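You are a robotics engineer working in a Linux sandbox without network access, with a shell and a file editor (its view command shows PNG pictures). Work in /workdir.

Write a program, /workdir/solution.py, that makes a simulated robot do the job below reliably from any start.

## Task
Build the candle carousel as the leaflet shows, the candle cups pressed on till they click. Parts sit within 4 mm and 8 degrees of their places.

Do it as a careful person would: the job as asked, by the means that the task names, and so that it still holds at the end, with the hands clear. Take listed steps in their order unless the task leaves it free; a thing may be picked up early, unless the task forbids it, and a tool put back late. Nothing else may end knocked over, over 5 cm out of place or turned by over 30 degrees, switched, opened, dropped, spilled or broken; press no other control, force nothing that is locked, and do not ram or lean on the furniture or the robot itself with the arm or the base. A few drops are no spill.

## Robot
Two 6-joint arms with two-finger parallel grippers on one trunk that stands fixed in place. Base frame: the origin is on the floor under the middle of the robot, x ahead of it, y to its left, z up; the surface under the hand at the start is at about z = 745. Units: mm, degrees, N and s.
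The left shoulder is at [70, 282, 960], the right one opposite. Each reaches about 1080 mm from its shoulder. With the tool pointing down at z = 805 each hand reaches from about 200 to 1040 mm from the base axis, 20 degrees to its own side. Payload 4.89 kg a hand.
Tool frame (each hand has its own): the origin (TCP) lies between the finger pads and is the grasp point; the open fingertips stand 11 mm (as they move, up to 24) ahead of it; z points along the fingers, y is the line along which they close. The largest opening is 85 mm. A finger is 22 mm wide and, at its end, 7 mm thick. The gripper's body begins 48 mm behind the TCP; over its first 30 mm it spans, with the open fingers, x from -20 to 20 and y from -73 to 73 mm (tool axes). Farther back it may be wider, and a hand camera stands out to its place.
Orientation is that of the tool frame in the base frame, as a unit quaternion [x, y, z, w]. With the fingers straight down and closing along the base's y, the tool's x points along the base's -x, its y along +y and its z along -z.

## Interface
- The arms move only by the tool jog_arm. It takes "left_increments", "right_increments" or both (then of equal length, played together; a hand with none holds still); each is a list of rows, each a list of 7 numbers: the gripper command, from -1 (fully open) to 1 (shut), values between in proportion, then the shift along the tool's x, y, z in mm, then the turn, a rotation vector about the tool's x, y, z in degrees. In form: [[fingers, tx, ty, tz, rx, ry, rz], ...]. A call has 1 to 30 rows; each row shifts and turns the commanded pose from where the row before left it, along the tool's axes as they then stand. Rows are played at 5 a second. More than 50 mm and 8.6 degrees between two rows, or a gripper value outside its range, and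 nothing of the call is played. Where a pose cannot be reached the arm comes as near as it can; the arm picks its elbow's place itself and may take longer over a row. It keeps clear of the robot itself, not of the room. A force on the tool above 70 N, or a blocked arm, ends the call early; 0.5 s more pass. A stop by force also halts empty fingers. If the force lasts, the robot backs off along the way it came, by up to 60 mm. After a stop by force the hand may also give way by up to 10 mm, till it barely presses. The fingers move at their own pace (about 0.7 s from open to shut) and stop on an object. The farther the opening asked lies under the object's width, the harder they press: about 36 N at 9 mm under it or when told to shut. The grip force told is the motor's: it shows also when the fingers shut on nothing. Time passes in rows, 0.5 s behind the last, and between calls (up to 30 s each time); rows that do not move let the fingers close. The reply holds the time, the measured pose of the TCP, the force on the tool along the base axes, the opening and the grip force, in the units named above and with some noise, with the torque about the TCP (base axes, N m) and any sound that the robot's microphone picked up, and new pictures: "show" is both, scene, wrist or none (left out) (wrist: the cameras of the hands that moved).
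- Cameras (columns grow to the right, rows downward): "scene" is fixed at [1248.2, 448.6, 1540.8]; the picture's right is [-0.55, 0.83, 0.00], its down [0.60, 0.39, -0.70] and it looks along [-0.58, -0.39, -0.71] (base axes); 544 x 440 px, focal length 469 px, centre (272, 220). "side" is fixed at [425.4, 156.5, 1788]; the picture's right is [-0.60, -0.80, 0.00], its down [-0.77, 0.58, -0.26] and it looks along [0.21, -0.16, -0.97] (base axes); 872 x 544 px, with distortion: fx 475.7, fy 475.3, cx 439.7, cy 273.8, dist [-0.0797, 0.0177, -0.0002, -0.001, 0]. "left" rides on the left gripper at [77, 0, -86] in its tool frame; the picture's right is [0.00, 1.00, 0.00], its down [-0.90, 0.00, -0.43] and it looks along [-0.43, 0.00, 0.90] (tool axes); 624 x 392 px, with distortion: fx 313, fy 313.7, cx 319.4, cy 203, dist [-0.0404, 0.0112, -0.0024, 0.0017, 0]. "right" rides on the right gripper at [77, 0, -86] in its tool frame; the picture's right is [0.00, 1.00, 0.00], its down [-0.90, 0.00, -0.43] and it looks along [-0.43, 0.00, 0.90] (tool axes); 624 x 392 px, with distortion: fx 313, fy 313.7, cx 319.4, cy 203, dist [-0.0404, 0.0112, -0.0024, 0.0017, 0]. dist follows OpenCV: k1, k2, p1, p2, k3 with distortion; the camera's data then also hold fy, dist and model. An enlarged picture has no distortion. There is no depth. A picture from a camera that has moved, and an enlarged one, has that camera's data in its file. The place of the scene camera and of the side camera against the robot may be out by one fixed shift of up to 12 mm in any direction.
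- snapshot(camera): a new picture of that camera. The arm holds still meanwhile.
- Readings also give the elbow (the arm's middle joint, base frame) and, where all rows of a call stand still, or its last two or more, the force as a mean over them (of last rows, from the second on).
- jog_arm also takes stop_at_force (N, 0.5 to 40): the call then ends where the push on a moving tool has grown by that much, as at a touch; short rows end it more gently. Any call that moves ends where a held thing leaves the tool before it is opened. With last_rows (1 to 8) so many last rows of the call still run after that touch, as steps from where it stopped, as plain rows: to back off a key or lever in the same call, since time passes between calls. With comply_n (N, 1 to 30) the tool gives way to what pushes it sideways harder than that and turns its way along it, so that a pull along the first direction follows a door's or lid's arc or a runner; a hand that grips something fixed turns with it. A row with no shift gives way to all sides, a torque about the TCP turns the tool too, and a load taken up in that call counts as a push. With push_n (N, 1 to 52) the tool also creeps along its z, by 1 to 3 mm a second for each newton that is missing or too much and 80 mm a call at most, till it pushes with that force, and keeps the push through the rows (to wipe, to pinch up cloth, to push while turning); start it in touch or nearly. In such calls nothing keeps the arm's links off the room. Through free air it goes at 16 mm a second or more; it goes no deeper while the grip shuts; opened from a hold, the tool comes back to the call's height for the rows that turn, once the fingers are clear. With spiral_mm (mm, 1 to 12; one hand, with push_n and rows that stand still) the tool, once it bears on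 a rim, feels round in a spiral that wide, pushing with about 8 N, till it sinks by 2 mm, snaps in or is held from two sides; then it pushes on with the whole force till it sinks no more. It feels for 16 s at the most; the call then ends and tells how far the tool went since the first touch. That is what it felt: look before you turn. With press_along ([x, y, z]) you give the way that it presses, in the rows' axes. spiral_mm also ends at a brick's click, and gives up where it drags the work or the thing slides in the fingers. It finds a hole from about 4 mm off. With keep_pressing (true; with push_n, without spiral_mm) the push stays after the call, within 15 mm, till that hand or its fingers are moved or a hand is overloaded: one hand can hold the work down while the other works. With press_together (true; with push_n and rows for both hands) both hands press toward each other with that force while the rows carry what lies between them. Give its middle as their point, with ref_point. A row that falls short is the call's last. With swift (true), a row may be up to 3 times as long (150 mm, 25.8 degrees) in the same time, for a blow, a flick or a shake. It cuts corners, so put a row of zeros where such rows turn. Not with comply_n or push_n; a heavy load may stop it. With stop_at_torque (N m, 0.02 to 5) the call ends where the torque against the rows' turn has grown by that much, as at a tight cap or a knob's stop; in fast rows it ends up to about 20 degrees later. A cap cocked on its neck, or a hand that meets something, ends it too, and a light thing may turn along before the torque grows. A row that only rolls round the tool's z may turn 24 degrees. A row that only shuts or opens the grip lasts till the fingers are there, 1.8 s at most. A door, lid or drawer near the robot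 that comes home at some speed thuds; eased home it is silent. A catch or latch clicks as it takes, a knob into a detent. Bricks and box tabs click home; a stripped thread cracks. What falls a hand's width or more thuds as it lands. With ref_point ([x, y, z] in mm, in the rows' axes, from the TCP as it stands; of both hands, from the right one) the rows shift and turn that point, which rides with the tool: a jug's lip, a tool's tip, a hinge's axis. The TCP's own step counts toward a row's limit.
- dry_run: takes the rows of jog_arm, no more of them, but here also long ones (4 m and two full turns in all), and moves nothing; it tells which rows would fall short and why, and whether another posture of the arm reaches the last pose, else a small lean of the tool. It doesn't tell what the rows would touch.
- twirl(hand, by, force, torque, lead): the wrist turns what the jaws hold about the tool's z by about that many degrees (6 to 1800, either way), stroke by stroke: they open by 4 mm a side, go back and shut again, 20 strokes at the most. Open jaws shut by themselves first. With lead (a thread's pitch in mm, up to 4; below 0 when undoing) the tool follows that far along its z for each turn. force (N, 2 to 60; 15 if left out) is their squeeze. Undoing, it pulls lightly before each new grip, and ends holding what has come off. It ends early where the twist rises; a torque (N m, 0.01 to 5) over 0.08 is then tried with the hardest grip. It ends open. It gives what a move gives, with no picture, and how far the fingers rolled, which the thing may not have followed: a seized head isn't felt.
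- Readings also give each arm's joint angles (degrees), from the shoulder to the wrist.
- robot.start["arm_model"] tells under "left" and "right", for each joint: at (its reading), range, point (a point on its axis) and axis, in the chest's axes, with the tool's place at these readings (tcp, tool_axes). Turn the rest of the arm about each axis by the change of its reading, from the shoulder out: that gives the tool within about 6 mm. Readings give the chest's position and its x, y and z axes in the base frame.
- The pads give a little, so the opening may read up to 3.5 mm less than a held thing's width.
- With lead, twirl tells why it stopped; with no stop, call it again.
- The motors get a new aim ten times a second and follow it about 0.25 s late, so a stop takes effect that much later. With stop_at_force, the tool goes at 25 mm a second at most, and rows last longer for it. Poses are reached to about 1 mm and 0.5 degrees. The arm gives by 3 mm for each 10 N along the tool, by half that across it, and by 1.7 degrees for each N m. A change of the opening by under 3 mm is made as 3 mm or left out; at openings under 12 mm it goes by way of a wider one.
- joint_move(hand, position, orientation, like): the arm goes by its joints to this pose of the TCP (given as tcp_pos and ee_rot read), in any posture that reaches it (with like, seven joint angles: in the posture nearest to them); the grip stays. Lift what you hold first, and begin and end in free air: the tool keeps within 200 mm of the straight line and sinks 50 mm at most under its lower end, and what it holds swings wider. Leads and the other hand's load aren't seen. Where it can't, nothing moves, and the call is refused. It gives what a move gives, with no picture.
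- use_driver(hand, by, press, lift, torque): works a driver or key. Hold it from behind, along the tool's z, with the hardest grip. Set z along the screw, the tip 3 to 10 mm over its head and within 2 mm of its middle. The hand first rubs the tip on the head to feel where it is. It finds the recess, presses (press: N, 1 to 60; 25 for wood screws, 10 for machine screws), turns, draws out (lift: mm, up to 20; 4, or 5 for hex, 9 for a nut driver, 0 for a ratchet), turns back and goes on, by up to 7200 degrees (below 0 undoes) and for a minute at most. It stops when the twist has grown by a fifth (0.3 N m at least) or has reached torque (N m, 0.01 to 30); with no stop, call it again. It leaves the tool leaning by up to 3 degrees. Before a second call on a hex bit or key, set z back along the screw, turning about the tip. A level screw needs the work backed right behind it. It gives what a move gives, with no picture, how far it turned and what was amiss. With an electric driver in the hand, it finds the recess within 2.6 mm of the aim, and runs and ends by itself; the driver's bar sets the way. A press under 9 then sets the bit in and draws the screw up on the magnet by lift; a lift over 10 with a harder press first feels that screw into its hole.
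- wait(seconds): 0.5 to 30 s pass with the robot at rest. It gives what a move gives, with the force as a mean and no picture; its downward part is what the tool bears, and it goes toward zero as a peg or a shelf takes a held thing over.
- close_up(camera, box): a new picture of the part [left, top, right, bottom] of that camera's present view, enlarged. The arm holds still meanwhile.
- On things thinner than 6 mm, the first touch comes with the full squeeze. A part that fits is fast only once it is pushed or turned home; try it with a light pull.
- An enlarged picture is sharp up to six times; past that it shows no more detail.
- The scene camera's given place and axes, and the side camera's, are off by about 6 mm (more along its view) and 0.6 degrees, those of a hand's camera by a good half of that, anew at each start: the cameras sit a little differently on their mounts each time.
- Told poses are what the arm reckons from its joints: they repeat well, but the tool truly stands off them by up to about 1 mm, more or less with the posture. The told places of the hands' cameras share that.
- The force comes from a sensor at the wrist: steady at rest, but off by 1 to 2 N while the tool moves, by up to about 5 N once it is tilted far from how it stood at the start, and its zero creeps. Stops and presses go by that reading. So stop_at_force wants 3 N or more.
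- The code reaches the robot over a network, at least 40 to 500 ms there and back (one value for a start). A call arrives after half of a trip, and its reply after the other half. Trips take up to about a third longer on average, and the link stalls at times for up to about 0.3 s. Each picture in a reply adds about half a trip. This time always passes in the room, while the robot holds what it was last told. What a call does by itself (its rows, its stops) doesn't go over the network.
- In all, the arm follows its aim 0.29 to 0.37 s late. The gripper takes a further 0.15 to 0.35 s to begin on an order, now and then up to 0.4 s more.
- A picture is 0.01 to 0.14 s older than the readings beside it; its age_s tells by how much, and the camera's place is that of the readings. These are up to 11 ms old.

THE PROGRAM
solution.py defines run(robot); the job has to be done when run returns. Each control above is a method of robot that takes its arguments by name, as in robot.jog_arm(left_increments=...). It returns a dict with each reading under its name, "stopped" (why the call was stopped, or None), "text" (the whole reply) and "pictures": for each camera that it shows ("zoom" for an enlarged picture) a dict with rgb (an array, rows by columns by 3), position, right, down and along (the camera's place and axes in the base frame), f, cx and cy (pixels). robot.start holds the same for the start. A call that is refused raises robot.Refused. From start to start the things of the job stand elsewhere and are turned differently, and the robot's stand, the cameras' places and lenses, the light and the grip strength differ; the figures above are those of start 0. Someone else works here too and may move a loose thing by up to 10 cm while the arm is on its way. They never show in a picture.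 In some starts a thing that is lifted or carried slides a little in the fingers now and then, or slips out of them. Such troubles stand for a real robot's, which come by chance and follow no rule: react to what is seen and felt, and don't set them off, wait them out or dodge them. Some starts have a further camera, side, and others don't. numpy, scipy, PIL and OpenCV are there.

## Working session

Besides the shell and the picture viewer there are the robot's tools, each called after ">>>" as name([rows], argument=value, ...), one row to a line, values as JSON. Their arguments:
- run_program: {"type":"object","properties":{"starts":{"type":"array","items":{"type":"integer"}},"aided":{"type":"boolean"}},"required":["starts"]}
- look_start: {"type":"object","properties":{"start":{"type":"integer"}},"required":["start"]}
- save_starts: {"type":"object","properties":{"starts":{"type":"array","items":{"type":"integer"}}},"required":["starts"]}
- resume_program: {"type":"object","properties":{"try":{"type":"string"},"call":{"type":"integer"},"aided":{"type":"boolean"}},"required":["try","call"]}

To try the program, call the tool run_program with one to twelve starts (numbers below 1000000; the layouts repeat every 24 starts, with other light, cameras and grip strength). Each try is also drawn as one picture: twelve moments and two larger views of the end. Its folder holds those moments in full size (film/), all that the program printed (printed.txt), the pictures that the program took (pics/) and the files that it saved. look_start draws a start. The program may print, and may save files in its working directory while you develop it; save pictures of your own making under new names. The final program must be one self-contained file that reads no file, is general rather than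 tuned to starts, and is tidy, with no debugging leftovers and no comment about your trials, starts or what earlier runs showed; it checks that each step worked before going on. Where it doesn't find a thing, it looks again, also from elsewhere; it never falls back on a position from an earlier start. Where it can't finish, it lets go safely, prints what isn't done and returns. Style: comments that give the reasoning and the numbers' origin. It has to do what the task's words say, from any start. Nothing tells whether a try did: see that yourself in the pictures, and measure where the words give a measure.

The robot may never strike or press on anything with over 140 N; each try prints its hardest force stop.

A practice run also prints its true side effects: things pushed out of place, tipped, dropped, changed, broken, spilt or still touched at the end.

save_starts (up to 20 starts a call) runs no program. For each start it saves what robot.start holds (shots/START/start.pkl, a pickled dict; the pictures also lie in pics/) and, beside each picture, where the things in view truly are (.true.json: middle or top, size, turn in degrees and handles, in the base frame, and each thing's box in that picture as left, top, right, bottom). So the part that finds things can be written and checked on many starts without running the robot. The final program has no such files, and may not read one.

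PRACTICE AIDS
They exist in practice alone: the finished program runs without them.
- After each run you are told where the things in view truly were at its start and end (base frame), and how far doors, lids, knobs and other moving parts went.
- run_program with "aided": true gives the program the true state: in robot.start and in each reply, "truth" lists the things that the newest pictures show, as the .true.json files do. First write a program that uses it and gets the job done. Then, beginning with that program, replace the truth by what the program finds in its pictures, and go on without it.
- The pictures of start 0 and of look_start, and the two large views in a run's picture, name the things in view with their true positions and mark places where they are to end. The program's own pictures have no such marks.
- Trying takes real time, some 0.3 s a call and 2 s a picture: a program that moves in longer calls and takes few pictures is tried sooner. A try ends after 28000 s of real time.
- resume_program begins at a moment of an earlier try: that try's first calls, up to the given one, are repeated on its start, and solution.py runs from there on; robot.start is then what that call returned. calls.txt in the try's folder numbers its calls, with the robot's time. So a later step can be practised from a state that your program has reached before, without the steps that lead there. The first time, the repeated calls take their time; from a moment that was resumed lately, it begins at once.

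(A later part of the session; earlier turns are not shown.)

```bash
cd /workdir && cat src/c_parts.py src/f_room.py
```

```text
# ---------------------------------------------------------------------------------------------
# The kit, the workplace and the gripper. Sizes were measured in enlarged pictures. A part's
# origin is the middle of its underside, as it sits in the carousel, with z up.
# ---------------------------------------------------------------------------------------------

def peg(colour, radius, foot, top):
    return lathe(colour, [(0, foot), (radius, foot), (radius, top - 1), (radius - 1, top), (0, top)])


def tab(foot):
    """The flat peg that takes a vane: 7.5 x 4 mm, 12 high, tapered at the top."""
    return hull("wood", corners((-3.75, 3.75), (-2, 2), (foot, foot + 10))
                + corners((-2.9, 2.9), (-1.2, 1.2), [foot + 11.6]))


def make_vane():
    """A block with an upright slot, and a blade along x that is pitched by 28 degrees."""
    block = box("beige", (-7.55, 7.55), (-5.55, 5.55), (0, 15))
    mouths = []
    for z, normal, x, y in ((15, Z, 4.05, 2.1), (0, -Z, 4.8, 2.9)):  # The lower mouth has a lead-in.
        rim = np.array([(x, y, z), (-x, y, z), (-x, -y, z), (x, -y, z)])
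        mouths += [edge_rows(along(a, b, 1.0), unit(b - a), normal, normal, 1)
                   for a, b in zip(rim, np.roll(rim, 1, 0))]
    block = Shape(block.solids, np.vstack([block.edges, *mouths]), block.skin, block.paint)
    outline = [(7.55, 5.2), (53.9, 17), (56.8, 16.7), (59.3, 15.1), (63.2, 8.9), (65.2, 2.9)]
    blade = hull("beige", [p for x, y in outline for p in corners([x], (-y, y), (-0.85, 0.85))])
    return block + blade.placed(shift(8 * Z) @ turn(X, 28))


PIN_CIRCLE, PEG_CIRCLE, TAB_CIRCLE = 74.0, 33.0, 37.0
BASE_TOP, BUSH_TOP, COLLAR_TOP = 17.9, 39.8, 27.3
SOCKET = [(2.6, 1.4), (4, 0)]  # The chamfered mouth of the hole that goes over a 5 mm peg.

BASE = join([
    lathe("brown", [(0, 0), (93, 0), (93, 10.7), (88, 13.4), (88, BASE_TOP), (0, BASE_TOP)], 3),
    lathe("brass", [(0, BASE_TOP), (8.95, BASE_TOP), (8.95, 38.8), (7.95, BUSH_TOP), (4.1, BUSH_TOP),
                    (2.7, 38.4), (2.7, BASE_TOP)]),
    around(peg("brass", 2.92, BASE_TOP, 23.8), PIN_CIRCLE, 3)])

SHAPES = {
    "cup": lathe("brass", [(3, 1.4), (4.4, 0), (12.45, 0), (12.45, 4.9), (10.5, 7.05), (10.5, 21), (8.7, 21),
                           (7.25, 19.3), (7.25, 9), (0, 9)]),
    "spindle": lathe("steel", [(0, 0), (1.5, 0), (2.5, 1.5), (2.5, 137), (1, 140), (0, 140)])
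    + lathe("brass", [(2.5, 24.2), (7.95, 24.2), (7.95, COLLAR_TOP), (2.5, COLLAR_TOP)]),
    "turntable": lathe("white", [*SOCKET, (46, 0), (46.9, 1), (46.9, 5), (45.9, 6), (9, 6), (9, 23), (8, 24),
                                 (2.6, 24), (2.6, 2)], 2) + around(peg("wood", 2.4, 6, 14.9), PEG_CIRCLE, 3),
    "tree": lathe("wood", [*SOCKET, (8.5, 0), (8.5, 12), (0, 12)])
    + lathe("green", [(8.5, 12), (10.9, 12), (10.9, 20), (8, 24.3), (9.7, 24.9), (5.2, 34.1), (7.1, 34.9),
                      (0.55, 49), (0, 49)]),
    "candle": lathe("red", [(0, 0), (5.9, 0), (6.95, 1.1), (6.95, 45.9), (2.95, 54.9), (0.8, 56), (0, 56)])
    + lathe("white", [(0, 56), (0.8, 56), (0.8, 61.8), (0, 61.8)]),
    "hub": join([lathe("brown", [*SOCKET, (45, 0), (45.85, 0.9), (45.85, 5), (44.9, 6), (9.9, 6), (9.9, 23.5),
                                 (9.4, 24), (2.4, 24)], 2),
                 peg("brass", 2.4, 24, 32), around(tab(6), TAB_CIRCLE, 6)]),
    "vane": make_vane(),
    "finial": lathe("brass", [*SOCKET, (8.3, 0), (9, 0.7), (9, 11), (4.65, 14.1), (7.25, 19.2), (0.55, 32), (0, 32)]),
}

KIT = {"cup": 3, "spindle": 1, "turntable": 1, "tree": 3, "candle": 3, "hub": 1, "vane": 6, "finial": 1}
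PEG_PERIOD = {"turntable": 120, "hub": 60}

RING = lathe("wood", [(7.3, 0), (14.2, 0), (14.2, 10), (8.3, 10), (7.3, 9), (7.3, 0)])
STAND = box("wood", (-9, 9), (-8, 8), (0, 10)) + tab(10)
HOLDER = lathe("wood", [(0, 0), (9.5, 0), (9.5, 18), (4, 18), (4, 0)])

# The workplace, in the frame of the cutting mat: the origin is the middle of its top, x points away
# from the robot. The empty stands and rings are fixed to the mat; the table stands between two walls.
MAT_THICKNESS = 9.0
TABLE_HEIGHT = 745.0
BASE_ON_MAT = shift([20, 0, 0])
MAT = box("teal", (-150, 150), (-420, 420), (-MAT_THICKNESS, 0), 6)
FIXTURES = ([(RING, shift([-35, y, 0])) for y in (135, 185, 235)]
            + [(STAND, shift([45, side * y, 0])) for side in (-1, 1) for y in (150, 220, 290)]
            + [(HOLDER, shift([-25, -135, 0]))])
TABLE = box("white", (-195, 700), (-590, 570), (-50, -MAT_THICKNESS), 100)
WALLS = join([box("white", (-1500, 900), (-900, -582), (-800, 1200), 200),
              box("white", (-420, 900), (558, 900), (-800, 1200), 200),
              box("white", (-1500, -420), (650, 900), (-800, 1200), 200)])


def fingertip(opening):
    """How far the fingertips stand ahead of the TCP; they swing on links 57.2 mm long."""
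    return -33 + np.sqrt(57.2 ** 2 - (opening / 2 - 5.5) ** 2)


PAD = box("black", (-11, 11), (0, 7.5), (-38, 0), 3)
FINGER = join([PAD, hull("black", corners((-7.5, 7.5), [7.5], (-2, -38)) + corners((-7.5, 7.5), [14], (-6, -38)), 3)])
PALM = join([box("black", (-19.5, 19.5), (-42, 42), (-100, -48), 6),
             lathe("black", [(0, -200), (40, -200), (40, -95), (0, -95)], 8),
             box("black", (66, 98), (-16, 16), (-119, -82), 6),  # the camera
             box("black", (35, 70), (-10, 10), (-122, -95), 6),  # its stalk
             box("black", (-57, -28), (-22, 22), (-123, -84), 6)])


@functools.lru_cache(None)
def fingers(opening):
    """Both fingers with their links, in the tool's frame."""
    y, z = opening / 2, fingertip(opening)
    links = [(y, z - 38), (y + 17, z - 35), (y + 33, z - 44), (y + 33, z - 52),
             (65 + opening / 12, -68 - opening / 4), (58, -80 - opening / 6), (8, -60)]
    side = FINGER.placed(shift([0, y, z])) + hull("black", [(x, *p) for p in links for x in (-19.5, 19.5)], 4)
    return side + side.placed(turn(Z, 180))


@functools.lru_cache(None)
def gripper(opening):
    return fingers(opening) + PALM


# ---------------------------------------------------------------------------------------------
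# What is where, and how an arm gets about between it.
# ---------------------------------------------------------------------------------------------

MARGIN = 10.0  # free space round the hand on its travels; it cuts corners a little
TIGHTEST = 1.5  # the least gap on slow moves: places are known to about 1 mm
GROUND_GRACE = 1.5  # A fingertip that brushes the mat upsets nothing, so gaps to the ground count as this much wider.


class Thing:
    """A part or a fixture. A part in the carousel has a parent, and rides with it."""

    def __init__(self, kind, shape, t):
        self.kind, self.shape, self.pose = kind, shape, t
        self.parent = self.seat = None
        self.tries = 0

    @property
    def centre(self):
        return move(self.pose, self.shape.middle)

    def outline(self, margin=0.0):
        """A few points round the thing, for a camera to aim at."""
        points = self.shape.corners[::len(self.shape.corners) // 40 + 1]
        return move(self.pose, points + margin * unit(points - self.shape.middle))

    def touches(self, other):
        return self.shape.nearest(move(inv(self.pose) @ other.pose, other.shape.points)[None], 2)[0] < 2

    def rides_on(self, other):
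        return self.parent is not None and (self.parent is other or self.parent.rides_on(other))


class Room:
    def __init__(self, arms, mat):
        self.arms = arms
        self.parts = []  # the base and the parts that are known, but for one in a hand
        # Until they have been looked at, the leaflet may be anywhere behind the mat, and the 140 mm spindle anywhere.
        self.leaflet = box("white", (160, 600), (-500, 500), (-10, 330), 100).placed(mat)
        self.clutter = 160.0
        self.lay_out(mat)

    def lay_out(self, mat):
        self.mat = mat
        self.fixtures = [Thing("fixture", shape, mat @ t) for shape, t in FIXTURES]
        self.ground = (MAT + TABLE).placed(mat)
        self.walls = WALLS.placed(mat)

    def things(self, *but):
        return [thing for thing in self.fixtures + self.parts if thing not in but]

    def blockers(self, *but):
        return [(thing.shape, thing.pose) for thing in self.things(*but)]

    def set_pose(self, thing, t):
        change = t @ inv(thing.pose)
        for other in self.parts:
            if other is thing or other.rides_on(thing):
                other.pose = change @ other.pose

    def floor(self, points):
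        """The height of the mat or the table under each point."""
        local = move(inv(self.mat), points)
        on_mat = np.all(np.abs(local[..., :2]) <= MAT.high[:2], -1)
        return self.mat[2, 3] - MAT_THICKNESS * ~on_mat

    def elbow_room(self, arm, tools):
        """Quick test of many tool poses: the free space between the arm's links and walls, table and leaflet."""
        q, balls = arm.kin.solve(tools)
        good = arm.kin.usable(q)
        gaps = np.full(len(tools), -99.0)
        gaps[good] = np.min([shape.nearest(balls[good], 2 * BALL) for shape in (self.walls, self.ground, self.leaflet)], 0) - BALL
        return gaps

    def above_clutter(self, tools, opening, held=None):
        """Whether hand and load pass over any loose part, even one that has been moved since it was seen."""
        points = gripper(round(opening)).corners
        if held:
            points = np.vstack([points, move(held[1], held[0].shape.corners)])
        return (points @ tools[:, 2, :3].T + tools[:, 2, 3]).min(0) >= self.mat[2, 3] + self.clutter

    def gaps(self, arm, tools, opening, held=None, things=None, touching=()):
        """The free space round arm, hand and load at each tool pose, up to 15 mm; -99 if out of reach.

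        things: what to keep clear of, if not all. The load may touch the ground and those in `touching`.
        """
        cap = 15.0
        gaps = self.elbow_room(arm, tools)
        good = gaps > -99
        if not good.any():
            return gaps
        tools = tools[good]
        hand = gripper(round(opening))
        outline = move_each(tools, np.vstack([hand.points[::3], hand.corners]))
        balls = arm.kin.solve(tools)[1]
        found = [gaps[good], self.ground.nearest(outline, cap) + GROUND_GRACE]
        found += [shape.nearest(outline, cap) for shape in (self.walls, self.leaflet)]
        if held:
            found.append(self.leaflet.nearest(move_each(tools @ held[1], held[0].shape.corners), cap) + MARGIN / 2)
        for other in self.arms:
            if other is not arm:
                theirs = np.vstack([other.kin.solve(other.at[None])[1][0], move(other.at, hand.corners)])
                mine = np.concatenate([balls, move_each(tools, hand.corners)], 1)
                found.append(norm(mine[:, :, None] - theirs).min((1, 2)) - 2 * BALL - MARGIN)
        back = inv(tools)
        for thing in self.things() if things is None else things:
            size, centre = thing.shape.radius + cap, thing.centre
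            if norm(balls - centre).min() < size + BALL:
                found.append(thing.shape.nearest(move(inv(thing.pose), balls), cap + BALL) - BALL)
            bodies = [(hand, back)]
            if held and thing not in touching:
                bodies.append((held[0].shape, inv(held[1]) @ back))
            for body, frames in bodies:
                near = body.nearest(move_each(frames, centre[None]), size) < size
                if near.any():
                    found.append(np.full(len(tools), cap))
                    found[-1][near] = body.nearest(move_each(frames[near] @ thing.pose, thing.shape.points), cap)
        gaps[good] = np.min(found, 0)
        return gaps

    def shaft(self, arm, tool, way, opening, things, held=None, touching=()):
        """The straight move from a tool pose into free air, and the tightest gap on it (-99 if there is none)."""
        moves = np.r_[0, 3, 6, np.arange(10, 220, 10)][:, None] * way
        tools = np.array([shift(m) @ tool for m in moves])
        high = self.above_clutter(tools, opening, held)
        tightest = np.inf
        for first, last in ((0, 4), (4, 11), (11, 17), (17, len(moves))):
            for k, gap in enumerate(self.gaps(arm, tools[first:last], opening, held, things, touching), first):
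                tightest = min(tightest, gap)
                if tightest < TIGHTEST:
                    return moves[k], -99.0
                if high[k] and gap >= MARGIN and self.gaps(arm, tools[k:k + 1], opening, held, touching)[0] >= MARGIN:
                    return moves[k], tightest
        return moves[-1], -99.0

    def free_leg(self, arm, a, b, opening):
        """Rows for a straight move through free air, or None. Near an end that is low or tight, the way may be so too."""
        path = np.array([a, *arm.kin.glide(a, b)])
        low = ~self.above_clutter(path, opening, arm.held)
        if np.any(low & (norm(path[:, :2, 3] - a[:2, 3]) > 30) & (norm(path[:, :2, 3] - b[:2, 3]) > 30)):
            return None
        for measure in (lambda: self.elbow_room(arm, path), lambda: self.gaps(arm, path, opening, arm.held)):
            gaps = measure()
            rising, sinking = (np.cumprod(g < MARGIN - 1).astype(bool) & (g >= max(g[0], -20) - 1) for g in (gaps, gaps[::-1]))
            if not np.all(((gaps >= MARGIN - 1) | rising | sinking[::-1])[2:]):
                return None
        return thinned(a, list(path[1:]))

    def route(self, arm, goal, opening):
        """Rows that take the tool through free air to the goal, as directly as may be; None if there is no way.

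        A detour has a corner near each end: higher up, drawn toward the shoulder, or farther from the walls.
        """
        def detours(t):
            back = unit((arm.kin.shoulder - t[:3, 3]) * [1, 1, 0])
            inward = -self.mat[:3, 1] * np.sign(move(inv(self.mat), t[:3, 3])[1])
            lifts = max(arm.aim[2, 3], goal[2, 3]) - t[2, 3] + np.array([0, 30, 70, 120, 180, 260])
            moves = np.array(corners([0, *lifts], (0, 60, 200), (0, 60, 140))) @ [Z, back, inward]
            vias = np.array([shift(m) @ t for m in np.unique(moves, axis=0)])
            vias = vias[self.above_clutter(vias, opening, arm.held) & (self.elbow_room(arm, vias) > MARGIN)]
            return vias[self.gaps(arm, vias, opening, arm.held) >= MARGIN]

        if self.gaps(arm, goal[None], opening, arm.held)[0] < 0:
            return None
        direct = self.free_leg(arm, arm.aim, goal, opening)
        if direct:
            return direct
        firsts, lasts = detours(arm.aim), detours(goal)
        a, b = firsts[:, None, :3, 3], lasts[None, :, :3, 3]
        lengths = norm(a - arm.aim[:3, 3]) + norm(b - a) + norm(goal[:3, 3] - b)
        first_leg = functools.lru_cache(None)(lambda i: self.free_leg(arm, arm.aim, firsts[i], opening))
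        last_leg = functools.lru_cache(None)(lambda k: self.free_leg(arm, lasts[k], goal, opening))
        for _ in range(150):
            if not np.isfinite(lengths).any():
                break
            i, k = np.unravel_index(lengths.argmin(), lengths.shape)
            if not first_leg(i):
                lengths[i] = np.inf
            elif not last_leg(k):
                lengths[:, k] = np.inf
            elif middle := self.free_leg(arm, firsts[i], lasts[k], opening):
                return first_leg(i) + middle + last_leg(k)
            else:  # Ways close to a blocked one are likely to be blocked too.
                lengths += 50 * (norm(a - a[i]) < 50) + 50 * (norm(b - b[:, k]) < 50)
                lengths[i, k] = np.inf
        return None

    def outlooks(self, arm, points, turns, count, opening, but=(), distances=(150, 190, 240, 300, 380)):
        """Up to `count` tool poses from which the hand camera sees these points well, from different sides.

        turns: the tool's orientations to choose from, the favourite first.
        but: the things that the points belong to.
        """
        centre = (points.min(0) + points.max(0)) / 2
        lens, camera = arm.lens, CAMERA @ arm.mount
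        rays = unit(corners(np.linspace(-0.6, 0.6, 5), np.linspace(-0.45, 0.45, 5), [1]))
        spots = move(camera, np.concatenate([d * rays for d in distances]))
        tools = np.array([pose(r[:3, :3], centre - r[:3, :3] @ spot) for r in turns for spot in spots])
        merit = -np.repeat(np.minimum(np.arange(len(turns)), 1) * 0.5, len(spots))
        good = self.above_clutter(tools, opening, arm.held) & (self.elbow_room(arm, tools) > MARGIN)
        tools, merit = tools[good], merit[good]
        if not len(tools):
            return []
        local = move_each(inv(tools), points).reshape(-1, 3)
        q = move(inv(camera), local)
        seen = np.all(np.abs(q[:, :2]) < q[:, 2:] * np.array(lens["rgb"].shape[1::-1]) * 0.46 / lens["f"], 1)
        for shape, t in [(fingers(round(opening)), np.eye(4))] + ([(arm.held[0].shape, arm.held[1])] if arm.held else []):
            seen[seen] = ~shape.hides(move(inv(t), local[seen]), move(inv(t), camera[:3, 3]), 2)
        eyes = (tools @ camera)[:, :3, 3]
        seen = seen.reshape(len(tools), -1)
        merit += 2 * seen.mean(1) - norm(eyes - centre) / 400
        merit[seen.mean(1) < 0.4] = -np.inf
        chosen, checked, blockers = [], np.zeros(len(tools), bool), self.blockers(*but)
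        while len(chosen) < count and np.isfinite(merit).any():
            apart = np.min([np.full(len(eyes), 35.0)] + [angle_between(eyes - centre, eyes[k] - centre) for k in chosen], 0)
            merit[apart < 10] = -np.inf
            order = [k for k in np.argsort(-merit - apart / 35) if np.isfinite(merit[k])]
            if order and checked[order[0]]:
                chosen.append(order[0])
                continue
            some = [k for k in order if not checked[k]][:8]  # The slow tests are run on the best few alone.
            checked[some] = True
            for k, gap in zip(some, self.gaps(arm, tools[some], opening, arm.held)):
                merit[k] -= np.inf if gap < MARGIN else 2 * np.mean(seen[k] & hidden(points, eyes[k], blockers))
        return [tools[k] for k in chosen]
```

View /workdir/runs/021_start0/film.png

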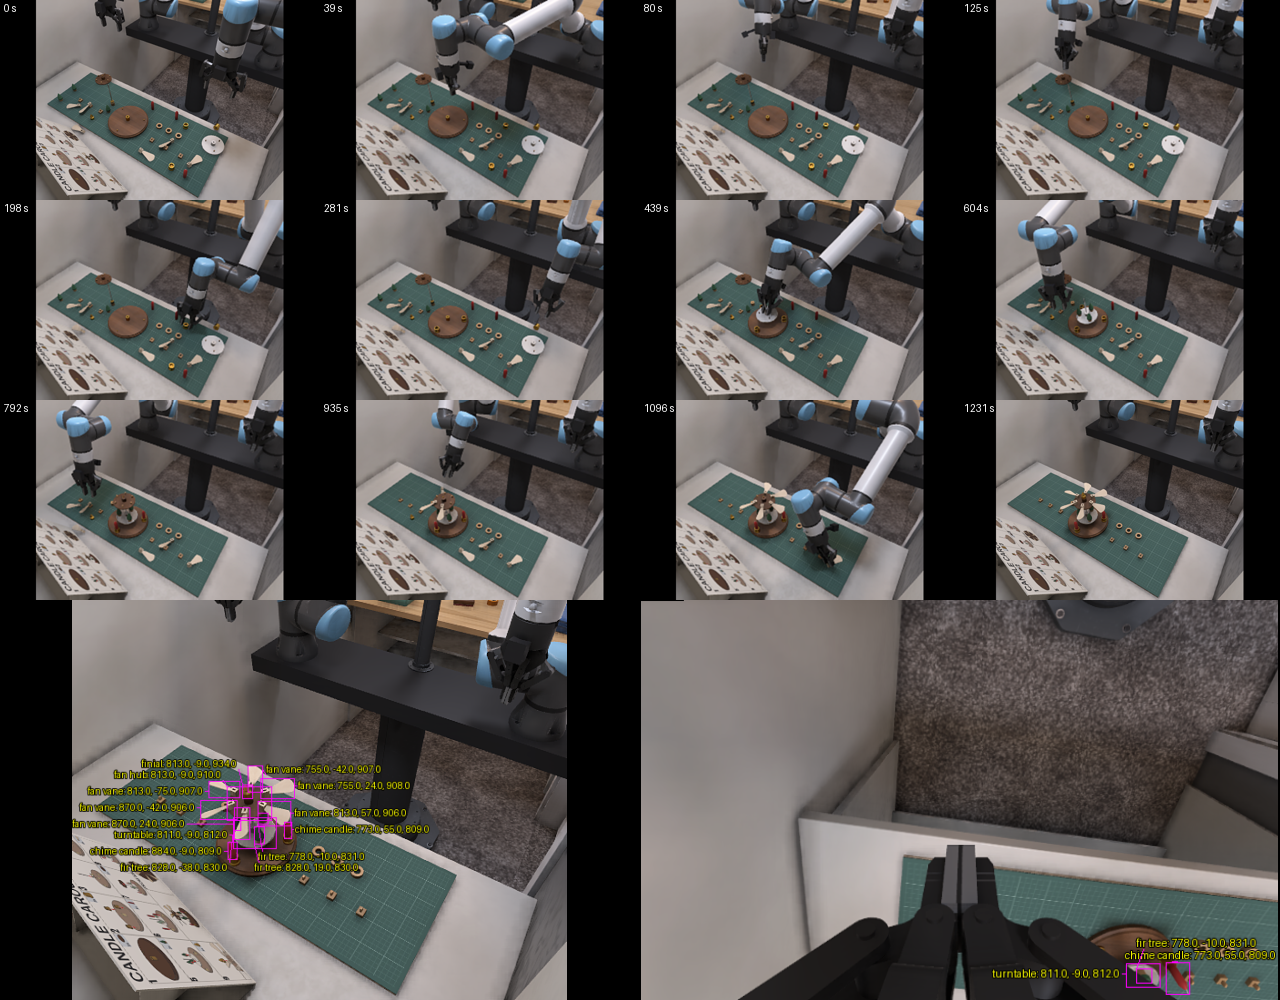

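```bash
cd /workdir && for s in 0 1 4 5 6 9 14 18 19 21; do echo "=== $s"; awk '/fetch finial/{n++} n<2' runs/021_start$s/log.txt | grep -E '!!|NO PLAN|no route|NOT VERIFIED|views [0-9]|TEXT|put_down|flip|follow .* False|sits .* False' | grep -v "snap\|click" | cut -c1-170; tail -1 runs/021_start$s/log.txt; done
```

```text
=== 0
  277   35   NO PLAN cup[616 346 755]t95 1 0.0s
  292   37  > put_down d015 call 164
  788   84   follow spindle False [0. 0. 0. 0. 0. 0.] yaw 0 d067
  889  100   flip [ 958.2 -149.3  748.3] to tilt 152
  889  100   NO PLAN vane[ 963 -179  751]t152 4 0.1s
  889  101   NO PLAN vane[ 963 -179  751]t152 288 0.1s
  905  102  > put_down d081 call 538
  931  103   flip [ 650.5 -173.5  764.3] to tilt 90
  931  103   flip [ 650.6 -173.6  764. ] to tilt 90
 1205  170   sits candle False [-4.6 -3.6 -1. ][-4.1  4.8 -0. ]
 1231  180  END real 2217
=== 1
  829   84   NO PLAN vane[ 862 -180  764]t55 6 0.1s
  846   87  > put_down d065 call 461
 1096  120   NO PLAN vane[869 140 760]t29 2 0.6s
 1115  124  > put_down d090 call 601
 1144  127   NO PLAN vane[959 272 751]t24 2 0.1s
 1160  128  > put_down d095 call 622
 1257  141   flip [ 580.5 -135.9  765.2] to tilt 73
 1335  156  > put_down d111 call 704
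 1691  212  END real 2916
=== 4
  411   55   !! Setback no cup can be found
  499   65   NO PLAN cup[967 184 755]t94 1 0.0s
  499   66   NO PLAN cup[967 184 755]t94 6 0.1s
  516   67  > put_down d022 call 289
 1086  117   follow spindle False [0. 0. 0. 0. 0. 0.] yaw 0 d074
 1253  142   NO PLAN vane[898 272 761]t28 3 0.1s
 1271  144  > put_down d093 call 698
 1296  145   NO PLAN vane[806 264 760]t28 3 0.2s
 1315  147  > put_down d098 call 718
 1530  185  > put_down d119 call 826
 1876  241  END real 3176
=== 5
  704   73   NO PLAN candle[976 304 751]t91 1 0.0s
  717   73  > put_down d055 call 401
  730   74      TEXT left hand out of reach, approached as far as the arm can: row 4 (row 4: joint 4 at its end (1 is at the should
 1193  143  > put_down d101 call 658
 1512  200  END real 2530
=== 6
  740   76   follow spindle False [0. 0. 0. 0. 0. 0.] yaw -0 d062
  851   90   flip [ 531.9 -366.7  758.7] to tilt 89
 1037  122   flip [ 564.2 -804.2  750.3] to tilt 89
 1037  122   NO PLAN vane[ 535 -811  755]t89 1 0.2s
 1056  124  > put_down d091 call 580
 1086  125   flip [ 418.4 -643.3  757. ] to tilt 136
 1086  126   NO PLAN vane[ 440 -623  760]t136 1 0.3s
 1106  127  > put_down d096 call 601
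 1137  129   flip [ 651.2 -325.1  759.5] to tilt 103
 1274  178  END real 2189
=== 9
  519   59   NO PLAN tree[ 684 -475  754]t103 1 0.0s
  519   60   NO PLAN tree[ 684 -475  754]t103 6 0.1s
  535   61  > put_down d040 call 314
  574   63  > put_down d046 call 334
  819   86   follow spindle False [0. 0. 0. 0. 0. 0.] yaw 0 d073
 1158  145  > put_down d108 call 680
 1297  190  END real 2297
=== 14
  414   43   NO PLAN tree[972 -62 756]t90 3 0.0s
  414   43   NO PLAN tree[972 -62 756]t90 6 0.1s
  433   44  > put_down d030 call 254
  792   80   follow spindle False [0. 0. 0. 0. 0. 0.] yaw -0 d067
 1016  117   NO PLAN vane[812 145 762]t50 2 0.2s
 1032  121  > put_down d091 call 596
 1042  122      TEXT left hand out of reach, approached as far as the arm can: row 7 (row 7: joint 3 at its end (1 is at the should
 1047  122      TEXT left hand out of reach, approached as far as the arm can: row 4 (row 4: joint 3 at its end (1 is at the should
 1049  122      TEXT left hand out of reach, approached as far as the arm can: row 5 (row 5: joint 3 at its end (1 is at the should
 1049  122   !! Setback the hand is caught on its way out
 1050  122      TEXT left hand out of reach, approached as far as the arm can: row 3 (row 3: joint 3 at its end (1 is at the should
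 1051  122      TEXT left hand out of reach, approached as far as the arm can: row 2 (row 2: joint 3 at its end (1 is at the should
 1051  122   !! Setback the hand is caught on its way out
 1053  122      TEXT left hand out of reach, approached as far as the arm can: row 2 (row 2: joint 3 at its end (1 is at the should
 1054  122      TEXT left hand out of reach, approached as far as the arm can: row 2 (row 2: joint 3 at its end (1 is at the should
 1054  122   !! Setback the hand is caught on its way out
 1055  122      TEXT left hand out of reach, approached as far as the arm can: row 1 (row 1: joint 3 at its end (1 is at the should
 1056  122      TEXT left hand out of reach, approached as far as the arm can: row 1 (row 1: joint 3 at its end (1 is at the should
 1056  122   !! Setback the hand is caught on its way out
 1057  122      TEXT left hand out of reach, approached as far as the arm can: row 1 (row 1: joint 3 at its end (1 is at the should
 1185  146   NO PLAN finial[ 975 -286  753]t88 1 0.3s
 1185  147   NO PLAN finial[ 975 -286  753]t88 6 0.2s
 1201  149  > put_down d106 call 684
 1786  326  END real 3135
=== 18
  837   87   follow spindle False [0. 0. 0. 0. 0. 0.] yaw 0 d062
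  891   96   NO PLAN vane[ 970 -297  755]t90 5 0.9s
  910   98  > put_down d071 call 492
  942   99   flip [ 686.3 -126.4  765.1] to tilt 80
  942  100   flip [ 686.3 -126.4  765. ] to tilt 80
  942  101   flip [ 688.7 -132.6  762.6] to tilt 101
  942  101   flip [ 678.5 -163.2  759.9] to tilt 77
  942  101   flip [ 685.7 -126.7  766.3] to tilt 76
 1115  130   NO PLAN vane[872 141 760]t28 2 0.6s
 1134  134  > put_down d091 call 601
 1163  136   flip [975.6 277.5 750.6] to tilt 90
 1163  137   NO PLAN vane[956 255 756]t90 2 0.9s
 1183  139  > put_down d096 call 622
 1231  140      TEXT stopped in row 2 (left hand): the held thing left the tool; the commanded pose is now the measured one
 1233  140   !! Setback the fingers have not shut squarely on a vane
 1258  142   flip [ 579.7 -119.2  765. ] to tilt 71
 1258  142   flip [ 576.9 -116.4  768.1] to tilt 68
 1412  171  > put_down d115 call 724
 1516  207  END real 2610
=== 19
  857   80   !! Setback a hub is no longer where it was
  875   83   !! Setback a hub is no longer where it was
 1265  136   NO PLAN vane[949 205 754]t57 1 0.1s
 1282  138  > put_down d096 call 634
 1402  156  > put_down d107 call 684
 1512  192  END real 2578
=== 21
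  678   74   NO PLAN candle[977  87 750]t90 1 0.0s
  678   74   NO PLAN candle[977  87 750]t90 6 0.0s
  678   75   NO PLAN candle[977  87 750]t90 72 0.0s
  678   75   !! Setback a candle lies where no grasp gets at it
  686   75   NO PLAN candle[977  87 751]t90 1 0.0s
  686   75   NO PLAN candle[977  87 751]t90 6 0.1s
  709   76  > put_down d057 call 405
  838   83   follow spindle False [0. 0. 0. 0. 0. 0.] yaw 0 d069
 1048  117   flip [735.6 292.1 764.8] to tilt 66
 1048  118   NO PLAN vane[746 264 763]t66 2 0.3s
 1065  120  > put_down d093 call 601
 1089  121   flip [659.9 121.3 767. ] to tilt 78
 1089  122   flip [653.6 166.5 759.6] to tilt 92
 1089  122   flip [660.4 121.4 766.4] to tilt 75
 1089  122   flip [660.1 121.8 766.9] to tilt 74
 1089  123   flip [659.5 121.2 766.4] to tilt 79
 1154  133   NO PLAN vane[880 378 760]t28 1 0.1s
 1164  135      TEXT stopped in row 2 (left hand): the held thing left the tool; the commanded pose is now the measured one
 1166  135   !! Setback the fingers have not shut squarely on a vane
 1270  152  > put_down d112 call 703
 1766  281  END real 3086
```

```bash
cd /workdir && cat src/e_arm.py src/h_find.py
```

```text
# ---------------------------------------------------------------------------------------------
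# One arm with its gripper and camera.
# ---------------------------------------------------------------------------------------------

BALL = 45.0  # the radius of the balls that stand for the arm's links


class Kinematics:
    """One arm's joint angles for tool poses, in closed form, from the robot's own arm model.

    The arm swings about an upright axis; shoulder, elbow and first wrist joint work in one
    upright plane; the last two wrist axes cross in the wrist's centre. Only the posture that the
    arm starts in (elbow up, wrist not flipped) is used.
    """

    def __init__(self, model, chest):
        joints = [0, 1, 3, 4, 5, 6]
        self.at = np.array(model["at"])[joints]
        self.limits = np.array(model["range"])[joints]
        p = move(chest, np.array(model["point"])[joints])
        a = np.array(model["axis"])[joints] @ chest[:3, :3].T
        tool = chest @ pose(np.array(model["tool_axes"]).T, model["tcp"])
        wrist = p[5] + np.dot(p[4] - p[5], a[5]) * a[5]
        self.shoulder = np.array([p[0, 0], p[0, 1], p[1, 2]])
        self.hand = norm(tool[:3, 3] - wrist)
        self.aside = np.dot(wrist - p[0], a[1])
        self.upper = norm(np.cross(p[2] - p[1], a[1]))
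        self.fore = norm(np.cross(p[3] - p[2], a[1]))
        self.link = abs(np.dot(wrist - p[3], a[4]))
        self.signs = np.array([np.sign(a[0, 2]), 1, 1, 1, np.sign(np.dot(a[4], np.cross(a[1], Z))),
                               -np.sign(np.dot(a[5], tool[:3, 2]))])
        self.zero = np.zeros(6)
        self.zero = self.at - self.solve(tool[None])[0][0]

    def solve(self, tools):
        """Joint angles (nan where out of reach) and the centres of balls that cover forearm and wrist."""
        z, x = tools[:, :3, 2], tools[:, :3, 0]
        wrist = tools[:, :3, 3] - self.hand * z
        v = wrist - self.shoulder
        v[norm(v[:, :2]) < 260] = np.nan  # Nearer than this, the arm has to swing too fast to follow.
        with np.errstate(invalid="ignore"):
            azimuth = heading(v) - np.degrees(np.arcsin(self.aside / norm(v[:, :2])))
            out, side = ring(1, azimuth), ring(1, azimuth + 90)
            link = unit(np.cross(z, side))
            joint = wrist - self.link * link
            r, h = np.sum((joint - self.shoulder) * out, 1), joint[:, 2] - self.shoulder[2]
            bend = np.arccos((r * r + h * h - self.upper ** 2 - self.fore ** 2) / (2 * self.upper * self.fore))
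        lean = np.arctan2(r, h) - np.arctan2(self.fore * np.sin(bend), self.upper + self.fore * np.cos(bend))
        pitch = np.arctan2(link[:, 2], np.sum(link * out, 1))
        yaw = np.arcsin(np.clip(np.sum(z * side, 1), -1, 1))
        roll = np.arctan2(np.sum(np.cross(link, x) * z, 1), -np.sum(link * x, 1))
        q = np.column_stack([azimuth, np.degrees([lean, bend, lean + bend + pitch, yaw, roll]).T])
        q = q * self.signs + self.zero
        q[:, 5] = wrap(q[:, 5])
        # The forearm runs beside the wrist; the wrist's motor housing stands out to 187 mm on that side.
        outer = -np.sign(self.aside) * side
        elbow = self.shoulder + self.upper * (np.sin(lean)[:, None] * out + np.cos(lean)[:, None] * Z) + 8 * outer
        housing = joint + (187 - BALL) * outer
        balls = [elbow + k * (housing - elbow) for k in np.linspace(0, 1, 7)]
        balls += [joint + 70 * outer, joint - 15 * link, wrist - 50 * link, wrist - 15 * z, wrist + 40 * z]
        return q, np.stack(balls, 1)

    def usable(self, q):
        """Inside the joints' ranges, with the elbow not quite stretched and the wrist not folded."""
        with np.errstate(invalid="ignore"):
            return (np.all((q > self.limits[:, 0] + 3) & (q < self.limits[:, 1] - 3), 1) & (q[:, 2] > 12)
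                    & (q[:, 3] > 5) & (np.abs(q[:, 4] - 90) < 72))

    def glide(self, a, b):
        """A straight move in small steps, without a. The last joint turns evenly, so it stays in its range."""
        first, last = self.solve(np.array([a, b]))[0][:, 5]
        turning = abs(last - first) + angle_between(a[:3, 2], b[:3, 2])
        run = b[:3, 3] - a[:3, 3]
        count = int(np.ceil(max(norm(run) / 13, np.nan_to_num(turning) / 3.5, 1)))
        parts = np.arange(1, count + 1) / count
        path = np.array([pose((swing(a[:3, 2], a[:3, 2] + k * (b[:3, 2] - a[:3, 2])) @ a)[:3, :3], a[:3, 3] + k * run)
                         for k in parts])
        rolls = self.signs[5] * (self.solve(path)[0][:, 5] - first - parts * (last - first))
        return [t @ turn(Z, roll) for t, roll in zip(path, np.nan_to_num(rolls))]


DOWN = pose(np.diag([-1.0, 1.0, -1.0]))  # fingers down, the camera on the robot's side
# The hand camera in the tool's frame, as the robot's description gives it.
CAMERA = pose(np.column_stack([Y, np.cross(unit([-0.431, 0, 0.902]), Y), unit([-0.431, 0, 0.902])]), [77, 0, -86])


def between(a, b, step=40.0, angle=8.0):
    """The poses of a straight, evenly turning move from a to b, without a."""
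    spin = rotvec(b[:3, :3] @ a[:3, :3].T)
    run = b[:3, 3] - a[:3, 3]
    n = int(max(1, np.ceil(norm(run) / step), np.ceil(np.degrees(norm(spin)) / angle)))
    return [pose(cv2.Rodrigues(spin * k / n)[0] @ a[:3, :3], a[:3, 3] + run * k / n) for k in range(1, n + 1)]


def thinned(start, path):
    """As few of a path's poses as keep each row within 45 mm and 8.3 degrees (the robot allows 50 and 8.6)."""
    rows = [start]
    for here, ahead in zip(path, path[1:]):
        step = offset(ahead, rows[-1])
        if norm(step[:3]) > 45 or np.degrees(norm(step[3:])) > 8.3:
            rows += between(rows[-1], here, 45, 8.3)
    return rows[1:] + between(rows[-1], path[-1], 45, 8.3)


def leaning(azimuth, tilt, yaw):
    """The tool pointing down, turned by `yaw` and then tipped by `tilt` toward a compass direction."""
    return turn(ring(1, azimuth - 90), tilt) @ turn(Z, yaw) @ DOWN


def zoom_box(camera, lens, points, margin=1.15):
    """The part of a camera's picture that holds these points; at least a sixth, which is still sharp."""
    q = move(inv(camera), points)
    uv = [lens["cx"], lens["cy"]] + lens["f"] * q[:, :2] / np.maximum(q[:, 2:], 1)
    size = np.array(lens["rgb"].shape[1::-1], float)
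    low, high = np.clip(uv.min(0), 0, size), np.clip(uv.max(0), 0, size)
    half = size / 2 * np.clip(np.max(margin * (high - low) / size), 1 / 6, 1)
    middle = np.clip((low + high) / 2, half, size - half)
    return [int(round(v)) for v in (*(middle - half), *(middle + half))]


class Setback(Exception):
    """Something went otherwise than planned. near: where a part may have gone astray."""

    def __init__(self, text, near=None):
        super().__init__(text)
        self.near = near


class Arm:
    def __init__(self, robot, name):
        self.robot, self.name = robot, name
        start = robot.start
        chest = pose(np.array(start["chest axes"]).T, start["chest position"])
        self.kin = Kinematics(start["arm_model"][name], chest)
        self.lens = start["pictures"][name]
        self.mount = np.eye(4)  # how the camera truly sits, against how it is told to
        self.bias = np.zeros(3)  # added to this arm's told places, so that both arms agree on where things are
        self.tint = np.zeros(3)
        self.read(start)
        self.aim, self.doubt = self.at, np.ones(2)
        self.asked = self.opening
        self.held = None  # the thing in the fingers, and its pose in the tool's frame
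        self.grasp = None  # the grasp that it was taken with
        self.way_out = None  # while the hand is in among things: the pose in free air that it can go straight to

    def read(self, reply):
        def value(key):
            return np.array(reply[f"{self.name}_{key}"], float)
        self.at = pose(Rotation.from_quat(value("ee_rot")).as_matrix(), value("tcp_pos") + self.bias)
        self.force = value("force")
        self.opening = float(value("grip_width"))
        self.stopped = reply.get("stopped")
        self.text = reply.get("text", "")

    def jog(self, path, opening=None, **options):
        """Plays a list of tool poses, one to a row. Tells whether the tool got to the end."""
        if opening is not None:
            self.asked = opening
        grip = float(np.clip(1 - self.asked / 42.5, -1, 1))
        for first in range(0, len(path), 30):
            poses = [self.aim, *path[first:first + 30]]
            steps = [inv(a) @ b for a, b in zip(poses, poses[1:])]
            rows = [[grip, *s[:3, 3].tolist(), *np.degrees(rotvec(s)).tolist()] for s in steps]
            self.read(self.robot.jog_arm(**{f"{self.name}_increments": rows}, **options))
            self.track(poses[0], poses[-1])
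            if self.held and ("left the tool" in self.text or self.opening < self.grasp.narrowest):
                lost, self.held = self.held[0], None
                raise Setback(f"a {lost.kind} has slipped out of the fingers", self.at[:3, 3])
            if self.stopped or norm(offset(self.at, poses[-1])[:3]) > 8:
                return False
        return True

    def track(self, begun, sent):
        """Keeps the pose that the robot is commanded to, from which the next rows count.

        The arm settles up to 0.5 mm and 0.25 degrees off that pose, so each reading is only
        averaged in. After a touch the robot keeps to the rows' line; after any other stop it starts
        anew from the measured pose.
        """
        run = sent[:3, 3] - begun[:3, 3]
        if self.stopped and "row's line" in self.text:
            sent = shift(np.dot(self.at[:3, 3] - sent[:3, 3], unit(run)) * unit(run)) @ sent
            self.doubt[1] += np.degrees(norm(offset(sent, begun)[3:])) ** 2  # The turn was cut short too.
        elif self.stopped or "out of reach" in self.text:
            self.aim, self.doubt = self.at, np.array([0.3, 0.3])
            return
        # Variances in units of a reading's own. A doubt about the axes grows into one about the place.
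        self.doubt += [0.05 + self.doubt[1] * (norm(run) / 100) ** 2, 0.02]
        gain = self.doubt / (self.doubt + 1)
        self.aim, self.doubt = nudged(sent, offset(self.at, sent) * np.repeat(gain, 3), sent[:3, 3]), gain

    def go(self, goal, step=40.0, **options):
        return self.jog(between(self.aim, goal, step), **options)

    def creep(self, goal, force=8.0, step=5.0):
        """A slow move that ends at a touch. Tells whether the tool got to the goal."""
        return self.go(goal, step, stop_at_force=force)

    def withdraw(self):
        """Leaves a tight place the way that was found to be free."""
        goal, self.way_out = self.way_out, None
        if goal is not None and not (self.creep(goal, 15) or self.creep(goal, 25)):
            self.way_out = goal
            raise Setback("the hand is caught on its way out")

    def grip(self, opening):
        """Opens or shuts the fingers and waits for them."""
        self.jog([self.aim] * 3, opening)

    def camera(self, tool):
        return tool @ CAMERA @ self.mount

    def look(self, points=None):
        """A picture of these points, or of all that the camera sees."""
        width, height = self.lens["rgb"].shape[1::-1]
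        area = [0, 0, width, height] if points is None else zoom_box(self.camera(self.at), self.lens, points)
        picture = self.robot.close_up(camera=self.name, box=area)["pictures"]["zoom"]
        view = View({**picture, "position": picture["position"] + self.bias}, self.mount)
        view.tool = view.told @ inv(CAMERA)  # told with more digits than the tool's own reading
        view.tint = self.tint
        view.blockers = [(fingers(round(self.opening)), view.tool)]
        if self.held:
            view.blockers.append((self.held[0].shape, view.tool @ self.held[1]))
        return view


# ---------------------------------------------------------------------------------------------
# Finding loose parts: colour proposes, edges decide.
# ---------------------------------------------------------------------------------------------

# Each paint's tones less the mat's, and their spread over light and shade, as measured on the parts.
# Taking off the mat's tones takes off the camera's brightness and colour cast.
PAINTS = {"teal": ((0, 0, 0), (0.35, 0.04, 0.04)),
          "white": ((0.58, 0.295, 0.012), (0.28, 0.03, 0.032)),
          "beige": ((0.55, 0.34, -0.075), (0.4, 0.035, 0.03)),
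          "brass": ((-0.05, 0.43, -0.65), (0.6, 0.2, 0.19)),
          "brown": ((-0.05, 0.5, -0.125), (0.3, 0.055, 0.06)),
          "wood": ((-0.05, 0.44, -0.22), (0.45, 0.075, 0.05)),
          "green": ((-0.32, -0.085, -0.205), (0.25, 0.05, 0.04)),
          "red": ((-0.4, 1.1, 0), (0.4, 0.24, 0.06))}  # Steel mirrors the mat and has no colour to go by.
TELLING_PAINT = {"cup": "brass", "spindle": "brass", "turntable": "white", "tree": "green", "candle": "red",
                 "hub": "brown", "vane": "beige", "finial": "brass"}

# The ways in which each part comes to rest. A vane looks nearly the same upside down, which is told apart
# from close by; it lies on its blade, leans on something, or stands on the end of its block.
ON_END = turn(Y, -90)
RESTS = {kind: [turn(Y, tilt) for tilt in tilts] for kind, tilts in
         {"cup": (0, 30, -30, 97, -97, 180), "spindle": (0, 92.7), "turntable": (0,), "tree": (0, 95, -95),
          "candle": (0, 90, -90), "hub": (0,), "finial": (0, 92, -92)}.items()}
RESTS["vane"] = [turn(Y, 8) @ turn(X, -27), turn(X, 33), turn(Y, -11) @ turn(X, 90), ON_END]


def mat_tint(views, mat, blockers):
    """The mat's tones in the pictures of one camera."""
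    points = move(mat, MAT.skin[MAT.skin[:, 5] > 0.9, :3])
    return np.median(np.vstack([sample(tones(view.rgb), view.project(points[view.sees(points, blockers)]))
                                for view in views]), 0)


class Evidence:
    """For one view: how much more each pixel looks like a paint than like what is known to be there."""

    def __init__(self, view, room, known):
        self.view = view
        self.tones = tones(cv2.pyrDown(view.rgb)) - view.tint.astype(np.float32)
        rows, columns = (np.arange(0, n, 2) for n in self.tones.shape[:2])
        uv = 2.0 * np.stack(np.meshgrid(columns, rows), -1).reshape(-1, 2) + 1
        floor = view.at_height(uv, room.mat[2, 3] - MAT_THICKNESS)

        def mask(inside):
            """Enlarged to the size of the tones, and grown a little, as no outline is exact."""
            grown = cv2.dilate(inside.reshape(len(rows), -1).astype(np.uint8), np.ones((3, 3)))
            return np.kron(grown, np.ones((2, 2), np.float32))[:len(self.tones), :self.tones.shape[1]]

        local = move(inv(room.mat), floor)
        on_mat = hidden(floor, view.eye, [(MAT, room.mat)])
        beyond = np.any((local < TABLE.low) | (local > TABLE.high), 1, where=[True, True, False]) | (view.rays(uv)[:, 2] > 0)
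        self.counts = 1 - mask(hidden(floor, view.eye, [*view.blockers, (room.leaflet, np.eye(4))]))
        self.backdrop = np.maximum.reduce([self.likeness("teal") * mask(on_mat), self.likeness("white") * mask(~on_mat),
                                           0.3 + 0.4 * mask(beyond)])
        for shape, t in known:
            covered = hidden(floor, view.eye, [(shape, t)])
            if covered.any():
                own = self.likeness(*set(shape.paint))
                self.backdrop = np.maximum(self.backdrop, own * mask(covered))

    def likeness(self, *paints):
        """From 0 to 1, how much each pixel looks like one of these paints."""
        misses = [np.square((self.tones - mean) / spread) @ np.ones(3, np.float32)
                  for mean, spread in np.float32([PAINTS[paint] for paint in paints if paint in PAINTS])]
        return 1 / (1 + (np.min(misses, 0) / 6) ** 2)

    @functools.lru_cache(24)
    def chart(self, paints):
        return cv2.merge([(self.likeness(*paints) - self.backdrop) * self.counts, self.counts])

    def at(self, paints, points):
        """The evidence at these points, from -1 to 1, and 1 where the view can tell at all."""
        return sample(self.chart(paints), self.view.project(points) / 2)


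FLIP = shift(15 * Z) @ turn(X, 180)


def right_side_up(t, views, blockers):
    """A vane's pose, or the one that has it upside down if close views agree better with that."""
    shape = SHAPES["vane"]
    views = [view for view in views if view.scale(t[:3, 3]) > 3]
    if not views:
        return t
    poses = [fit(shape, guess, views, belief(1, 2), 1.2, blockers) for guess in (t, t @ FLIP)]
    return max(poses, key=lambda t: support(shape, t, views, blockers, 0.25) + 0.01 * t[2, 2])


class Sighting:
    """A part at a pose, with the share of its edges and of its colour that the views confirm."""

    def __init__(self, kind, t, edges, colour):
        self.kind, self.pose, self.edges, self.colour = kind, t, edges, colour
        self.centre = move(t, SHAPES[kind].middle)
        self.score = edges + 0.5 * colour

    def __bool__(self):
        return bool(self.edges > 0.45 and self.score > 0.65)


def overlap(shape, t, other, other_pose, slack):
    """Whether half of one shape lies inside the other, or within `slack` mm of it."""
    if norm(move(t, shape.middle) - move(other_pose, other.middle)) > shape.radius + other.radius:
        return False
    return any(np.mean(a.distance(move(frame, b.skin[:, :3])) < slack) > 0.5
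               for a, b, frame in ((shape, other, inv(t) @ other_pose), (other, shape, inv(other_pose) @ t)))


@functools.lru_cache(None)
def coloured_skin(shape):
    """Some 130 of a shape's skin points that have a colour, and its paints."""
    skin = shape.skin[np.isin(shape.paint, list(PAINTS))]
    return np.random.default_rng(0).permutation(skin)[:130], tuple(sorted(set(shape.paint)))


class Finder:
    """Looks through some views for parts; the things in `but` are not taken as known."""

    def __init__(self, room, views, but=()):
        known = room.blockers(*but)
        self.room, self.views, self.known = room, views, known
        self.evidence = functools.lru_cache(None)(lambda view: Evidence(view, room, known))
        self.random = np.random.default_rng(1)

    def best_views(self, point):
        near = point + np.array(corners((-12, 12), (-12, 12), (-6, 6)))
        merits = [view.sees(near).mean() ** 2 * view.scale(point) for view in self.views]
        return [self.views[k] for k in np.argsort(merits)[::-1][:4] if merits[k] > 0]

    def colour(self, shape, poses, views):
        """For each pose: the evidence for the shape's paints, summed over its picture, and its mean."""
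        skin, paints = coloured_skin(shape)
        points = move_each(poses, skin[:, :3]).astype(np.float32)
        total = np.zeros((len(poses), 2))
        for view in views:
            toward = np.einsum("ij,ijk->ik", unit(view.eye - points[:, 0]), poses[:, :3, :3])
            total += (np.maximum(toward @ skin[:, 3:].T, 0)[:, None] @ self.evidence(view).at(paints, points))[:, 0]
        return total[:, 0], total[:, 0] / np.maximum(total[:, 1], 3)

    def judge(self, kind, t, views=None):
        shape = SHAPES[kind]
        views = self.best_views(move(t, shape.middle)) if views is None else views
        return Sighting(kind, t, support(shape, t, views, self.known), self.colour(shape, t[None], views)[1][0])

    def seeds(self, paint, low, high):
        """Places where the views agree on a paint, the clearest first, in a box of the mat's frame."""
        xs, ys = np.arange(low[0], high[0], 3.0), np.arange(low[1], high[1], 3.0)
        # Parts lie on the table, the mat, a stand or the base, or on a disc of the carousel.
        discs = [part.pose[:3, 3] for part in self.room.parts if part.parent and part.kind in PEG_PERIOD]
        heights = [-2, 7, 16, 26] + [disc[2] - self.room.mat[2, 3] + 13 for disc in discs]
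        points = move(self.room.mat, np.stack(np.meshgrid(xs, ys, heights, indexing="ij"), -1))
        borne = points[..., 2] > self.room.floor(points)
        for k, disc in enumerate(discs, 4):
            borne[:, :, k] = norm(points[:, :, k] - disc) < 90
        total = sum((self.evidence(view).at((paint,), points) for view in self.views), np.zeros((*borne.shape, 2)))
        # Another part's paint in front of the place gives -0.3, and is not to count against it.
        layers = (total[..., 0] + 0.3 * total[..., 1]) / np.maximum(total[..., 1], 1.6) * borne
        layers = cv2.GaussianBlur(layers.astype(np.float32), (0, 0), 1.2).reshape(layers.shape)
        strength, points = layers.ravel(), points.reshape(-1, 3)
        order = np.flatnonzero(strength > 0.36)
        order = order[np.argsort(-strength[order])]
        while len(order):
            yield points[order[0]]
            order = order[norm((points[order] - points[order[0]]) * [1, 1, 0.3]) > 14]

    def guess(self, kind, rest, seed, views):
        """The pose near one way of resting that covers the most colour round a seed, by trial and selection."""
        shape, random = SHAPES[kind], self.random
        own = shape.skin[shape.paint == TELLING_PAINT[kind], :3]
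        # Round parts are listed lying both ways, so half a turn covers them.
        count, span, firm = (700, 2 * np.pi, 0.04) if kind == "vane" else (250, np.pi, 0.2)
        poses = np.tile(rest, (count, 1, 1))
        poses[:, :3, :3] = Rotation.from_euler("z", random.uniform(0, span, (count, 1))).as_matrix() @ rest[:3, :3]
        poses[:, :3, 3] = seed - np.einsum("ijk,ik->ij", poses[:, :3, :3], own[random.integers(len(own), size=count)])
        for size in shape.radius / 40 * np.array([5, 4, 3, 0, 0, 0, 0]) + [1.5, 1.2, 1, 1.5, 1, 0.7, 0]:
            feet = move_each(poses, shape.corners[::len(shape.corners) // 60 + 1])
            gap = (feet[..., 2] - self.room.floor(feet)).min(1)
            poses[:, 2, 3] -= np.minimum(gap, 0)
            askew = angle_between(poses[:, 2, :3], rest[2, :3])
            merit = self.colour(shape, poses, views)[0]
            merit -= np.abs(merit) * (firm * (askew / 25) ** 2 + 0.002 * np.clip(gap, 0, 20))
            poses = poses[np.tile(np.argsort(-merit)[:6], 25)]
            steps = random.normal(size=(len(poses), 6)) * size * np.r_[1, 1, 0.7, np.array([1, 1, 1.5]) / max(shape.radius, 25)]
            steps[:6] = 0
            middles = move_each(poses, shape.middle[None])[:, 0]
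            poses[:, :3, :3] = Rotation.from_rotvec(steps[:, 3:]).as_matrix() @ poses[:, :3, :3]
            poses[:, :3, 3] = middles + steps[:, :3] - poses[:, :3, :3] @ shape.middle
        return poses[0]

    def refine(self, kind, t, views, reach=3.0):
        """A pose fitted to the edges. The pegs of a disc are tried all round first."""
        shape = SHAPES[kind]
        if kind == "spindle" and reach > 2:  # Its colour gives only the place of its collar.
            collar = move(t, COLLAR_TOP * Z)
            turns = [turn(Z, a) @ RESTS[kind][1] for a in np.arange(0, 360, 2.5)] if t[2, 2] < 0.7 else [np.eye(4)]
            t = max((shift(collar) @ r @ shift(-COLLAR_TOP * Z) for r in turns), key=lambda t: support(shape, t, views[:2], slack=2))
        t = fit(shape, t, views, belief(3, 8), reach, self.known)
        if kind in PEG_PERIOD:
            turns = [t @ turn(Z, a) for a in np.arange(0, PEG_PERIOD[kind], 3)]
            t = max(turns, key=lambda t: support(shape, t, views, self.known, 1.0))
            t = fit(shape, t, views, belief(2, 3), 1.5, self.known)
        if kind == "vane" and reach > 2:
            t = right_side_up(t, views, self.known)
        return self.judge(kind, t, views)

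    def explain(self, kinds, seed):
        """Sightings of these kinds at a seed."""
        views = self.best_views(seed)
        guesses = [(kind, self.guess(kind, rest, seed, views)) for kind in kinds for rest in RESTS[kind]]
        covers = [self.colour(SHAPES[kind], t[None], views)[1][0] for kind, t in guesses]
        return [self.refine(kind, t, views) for (kind, t), cover in zip(guesses, covers) if cover > max(0.2, 0.6 * max(covers))]

    def find(self, wanted, low, high):
        """The best sightings in a box of the mat's frame; `wanted` tells how many of each kind at most."""
        seen = []
        for paint in sorted({TELLING_PAINT[kind] for kind in wanted}):
            # Cup and finial are both brass, so either is tried against the other.
            kinds = [kind for kind in KIT if TELLING_PAINT[kind] == paint and (kind in wanted or kind != "spindle")]
            fresh = (seed for seed in self.seeds(paint, low, high) if not any(
                s.edges > 0.6 and SHAPES[s.kind].distance(move(inv(s.pose), seed[None]))[0] < 9 for s in seen))
            for seed in itertools.islice(fresh, 4 + 3 * sum(wanted.get(kind, 0) for kind in kinds)):
                seen += filter(None, self.explain(kinds, seed))
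        chosen = []
        for s in sorted(seen, key=lambda s: -s.score):
            taken = [(*other, 1) for other in self.known] + [(SHAPES[c.kind], c.pose, 5) for c in chosen]
            if (sum(c.kind == s.kind for c in chosen) < wanted.get(s.kind, 0)
                    and not any(overlap(SHAPES[s.kind], s.pose, *other) for other in taken)):
                chosen.append(s)
        return chosen
```

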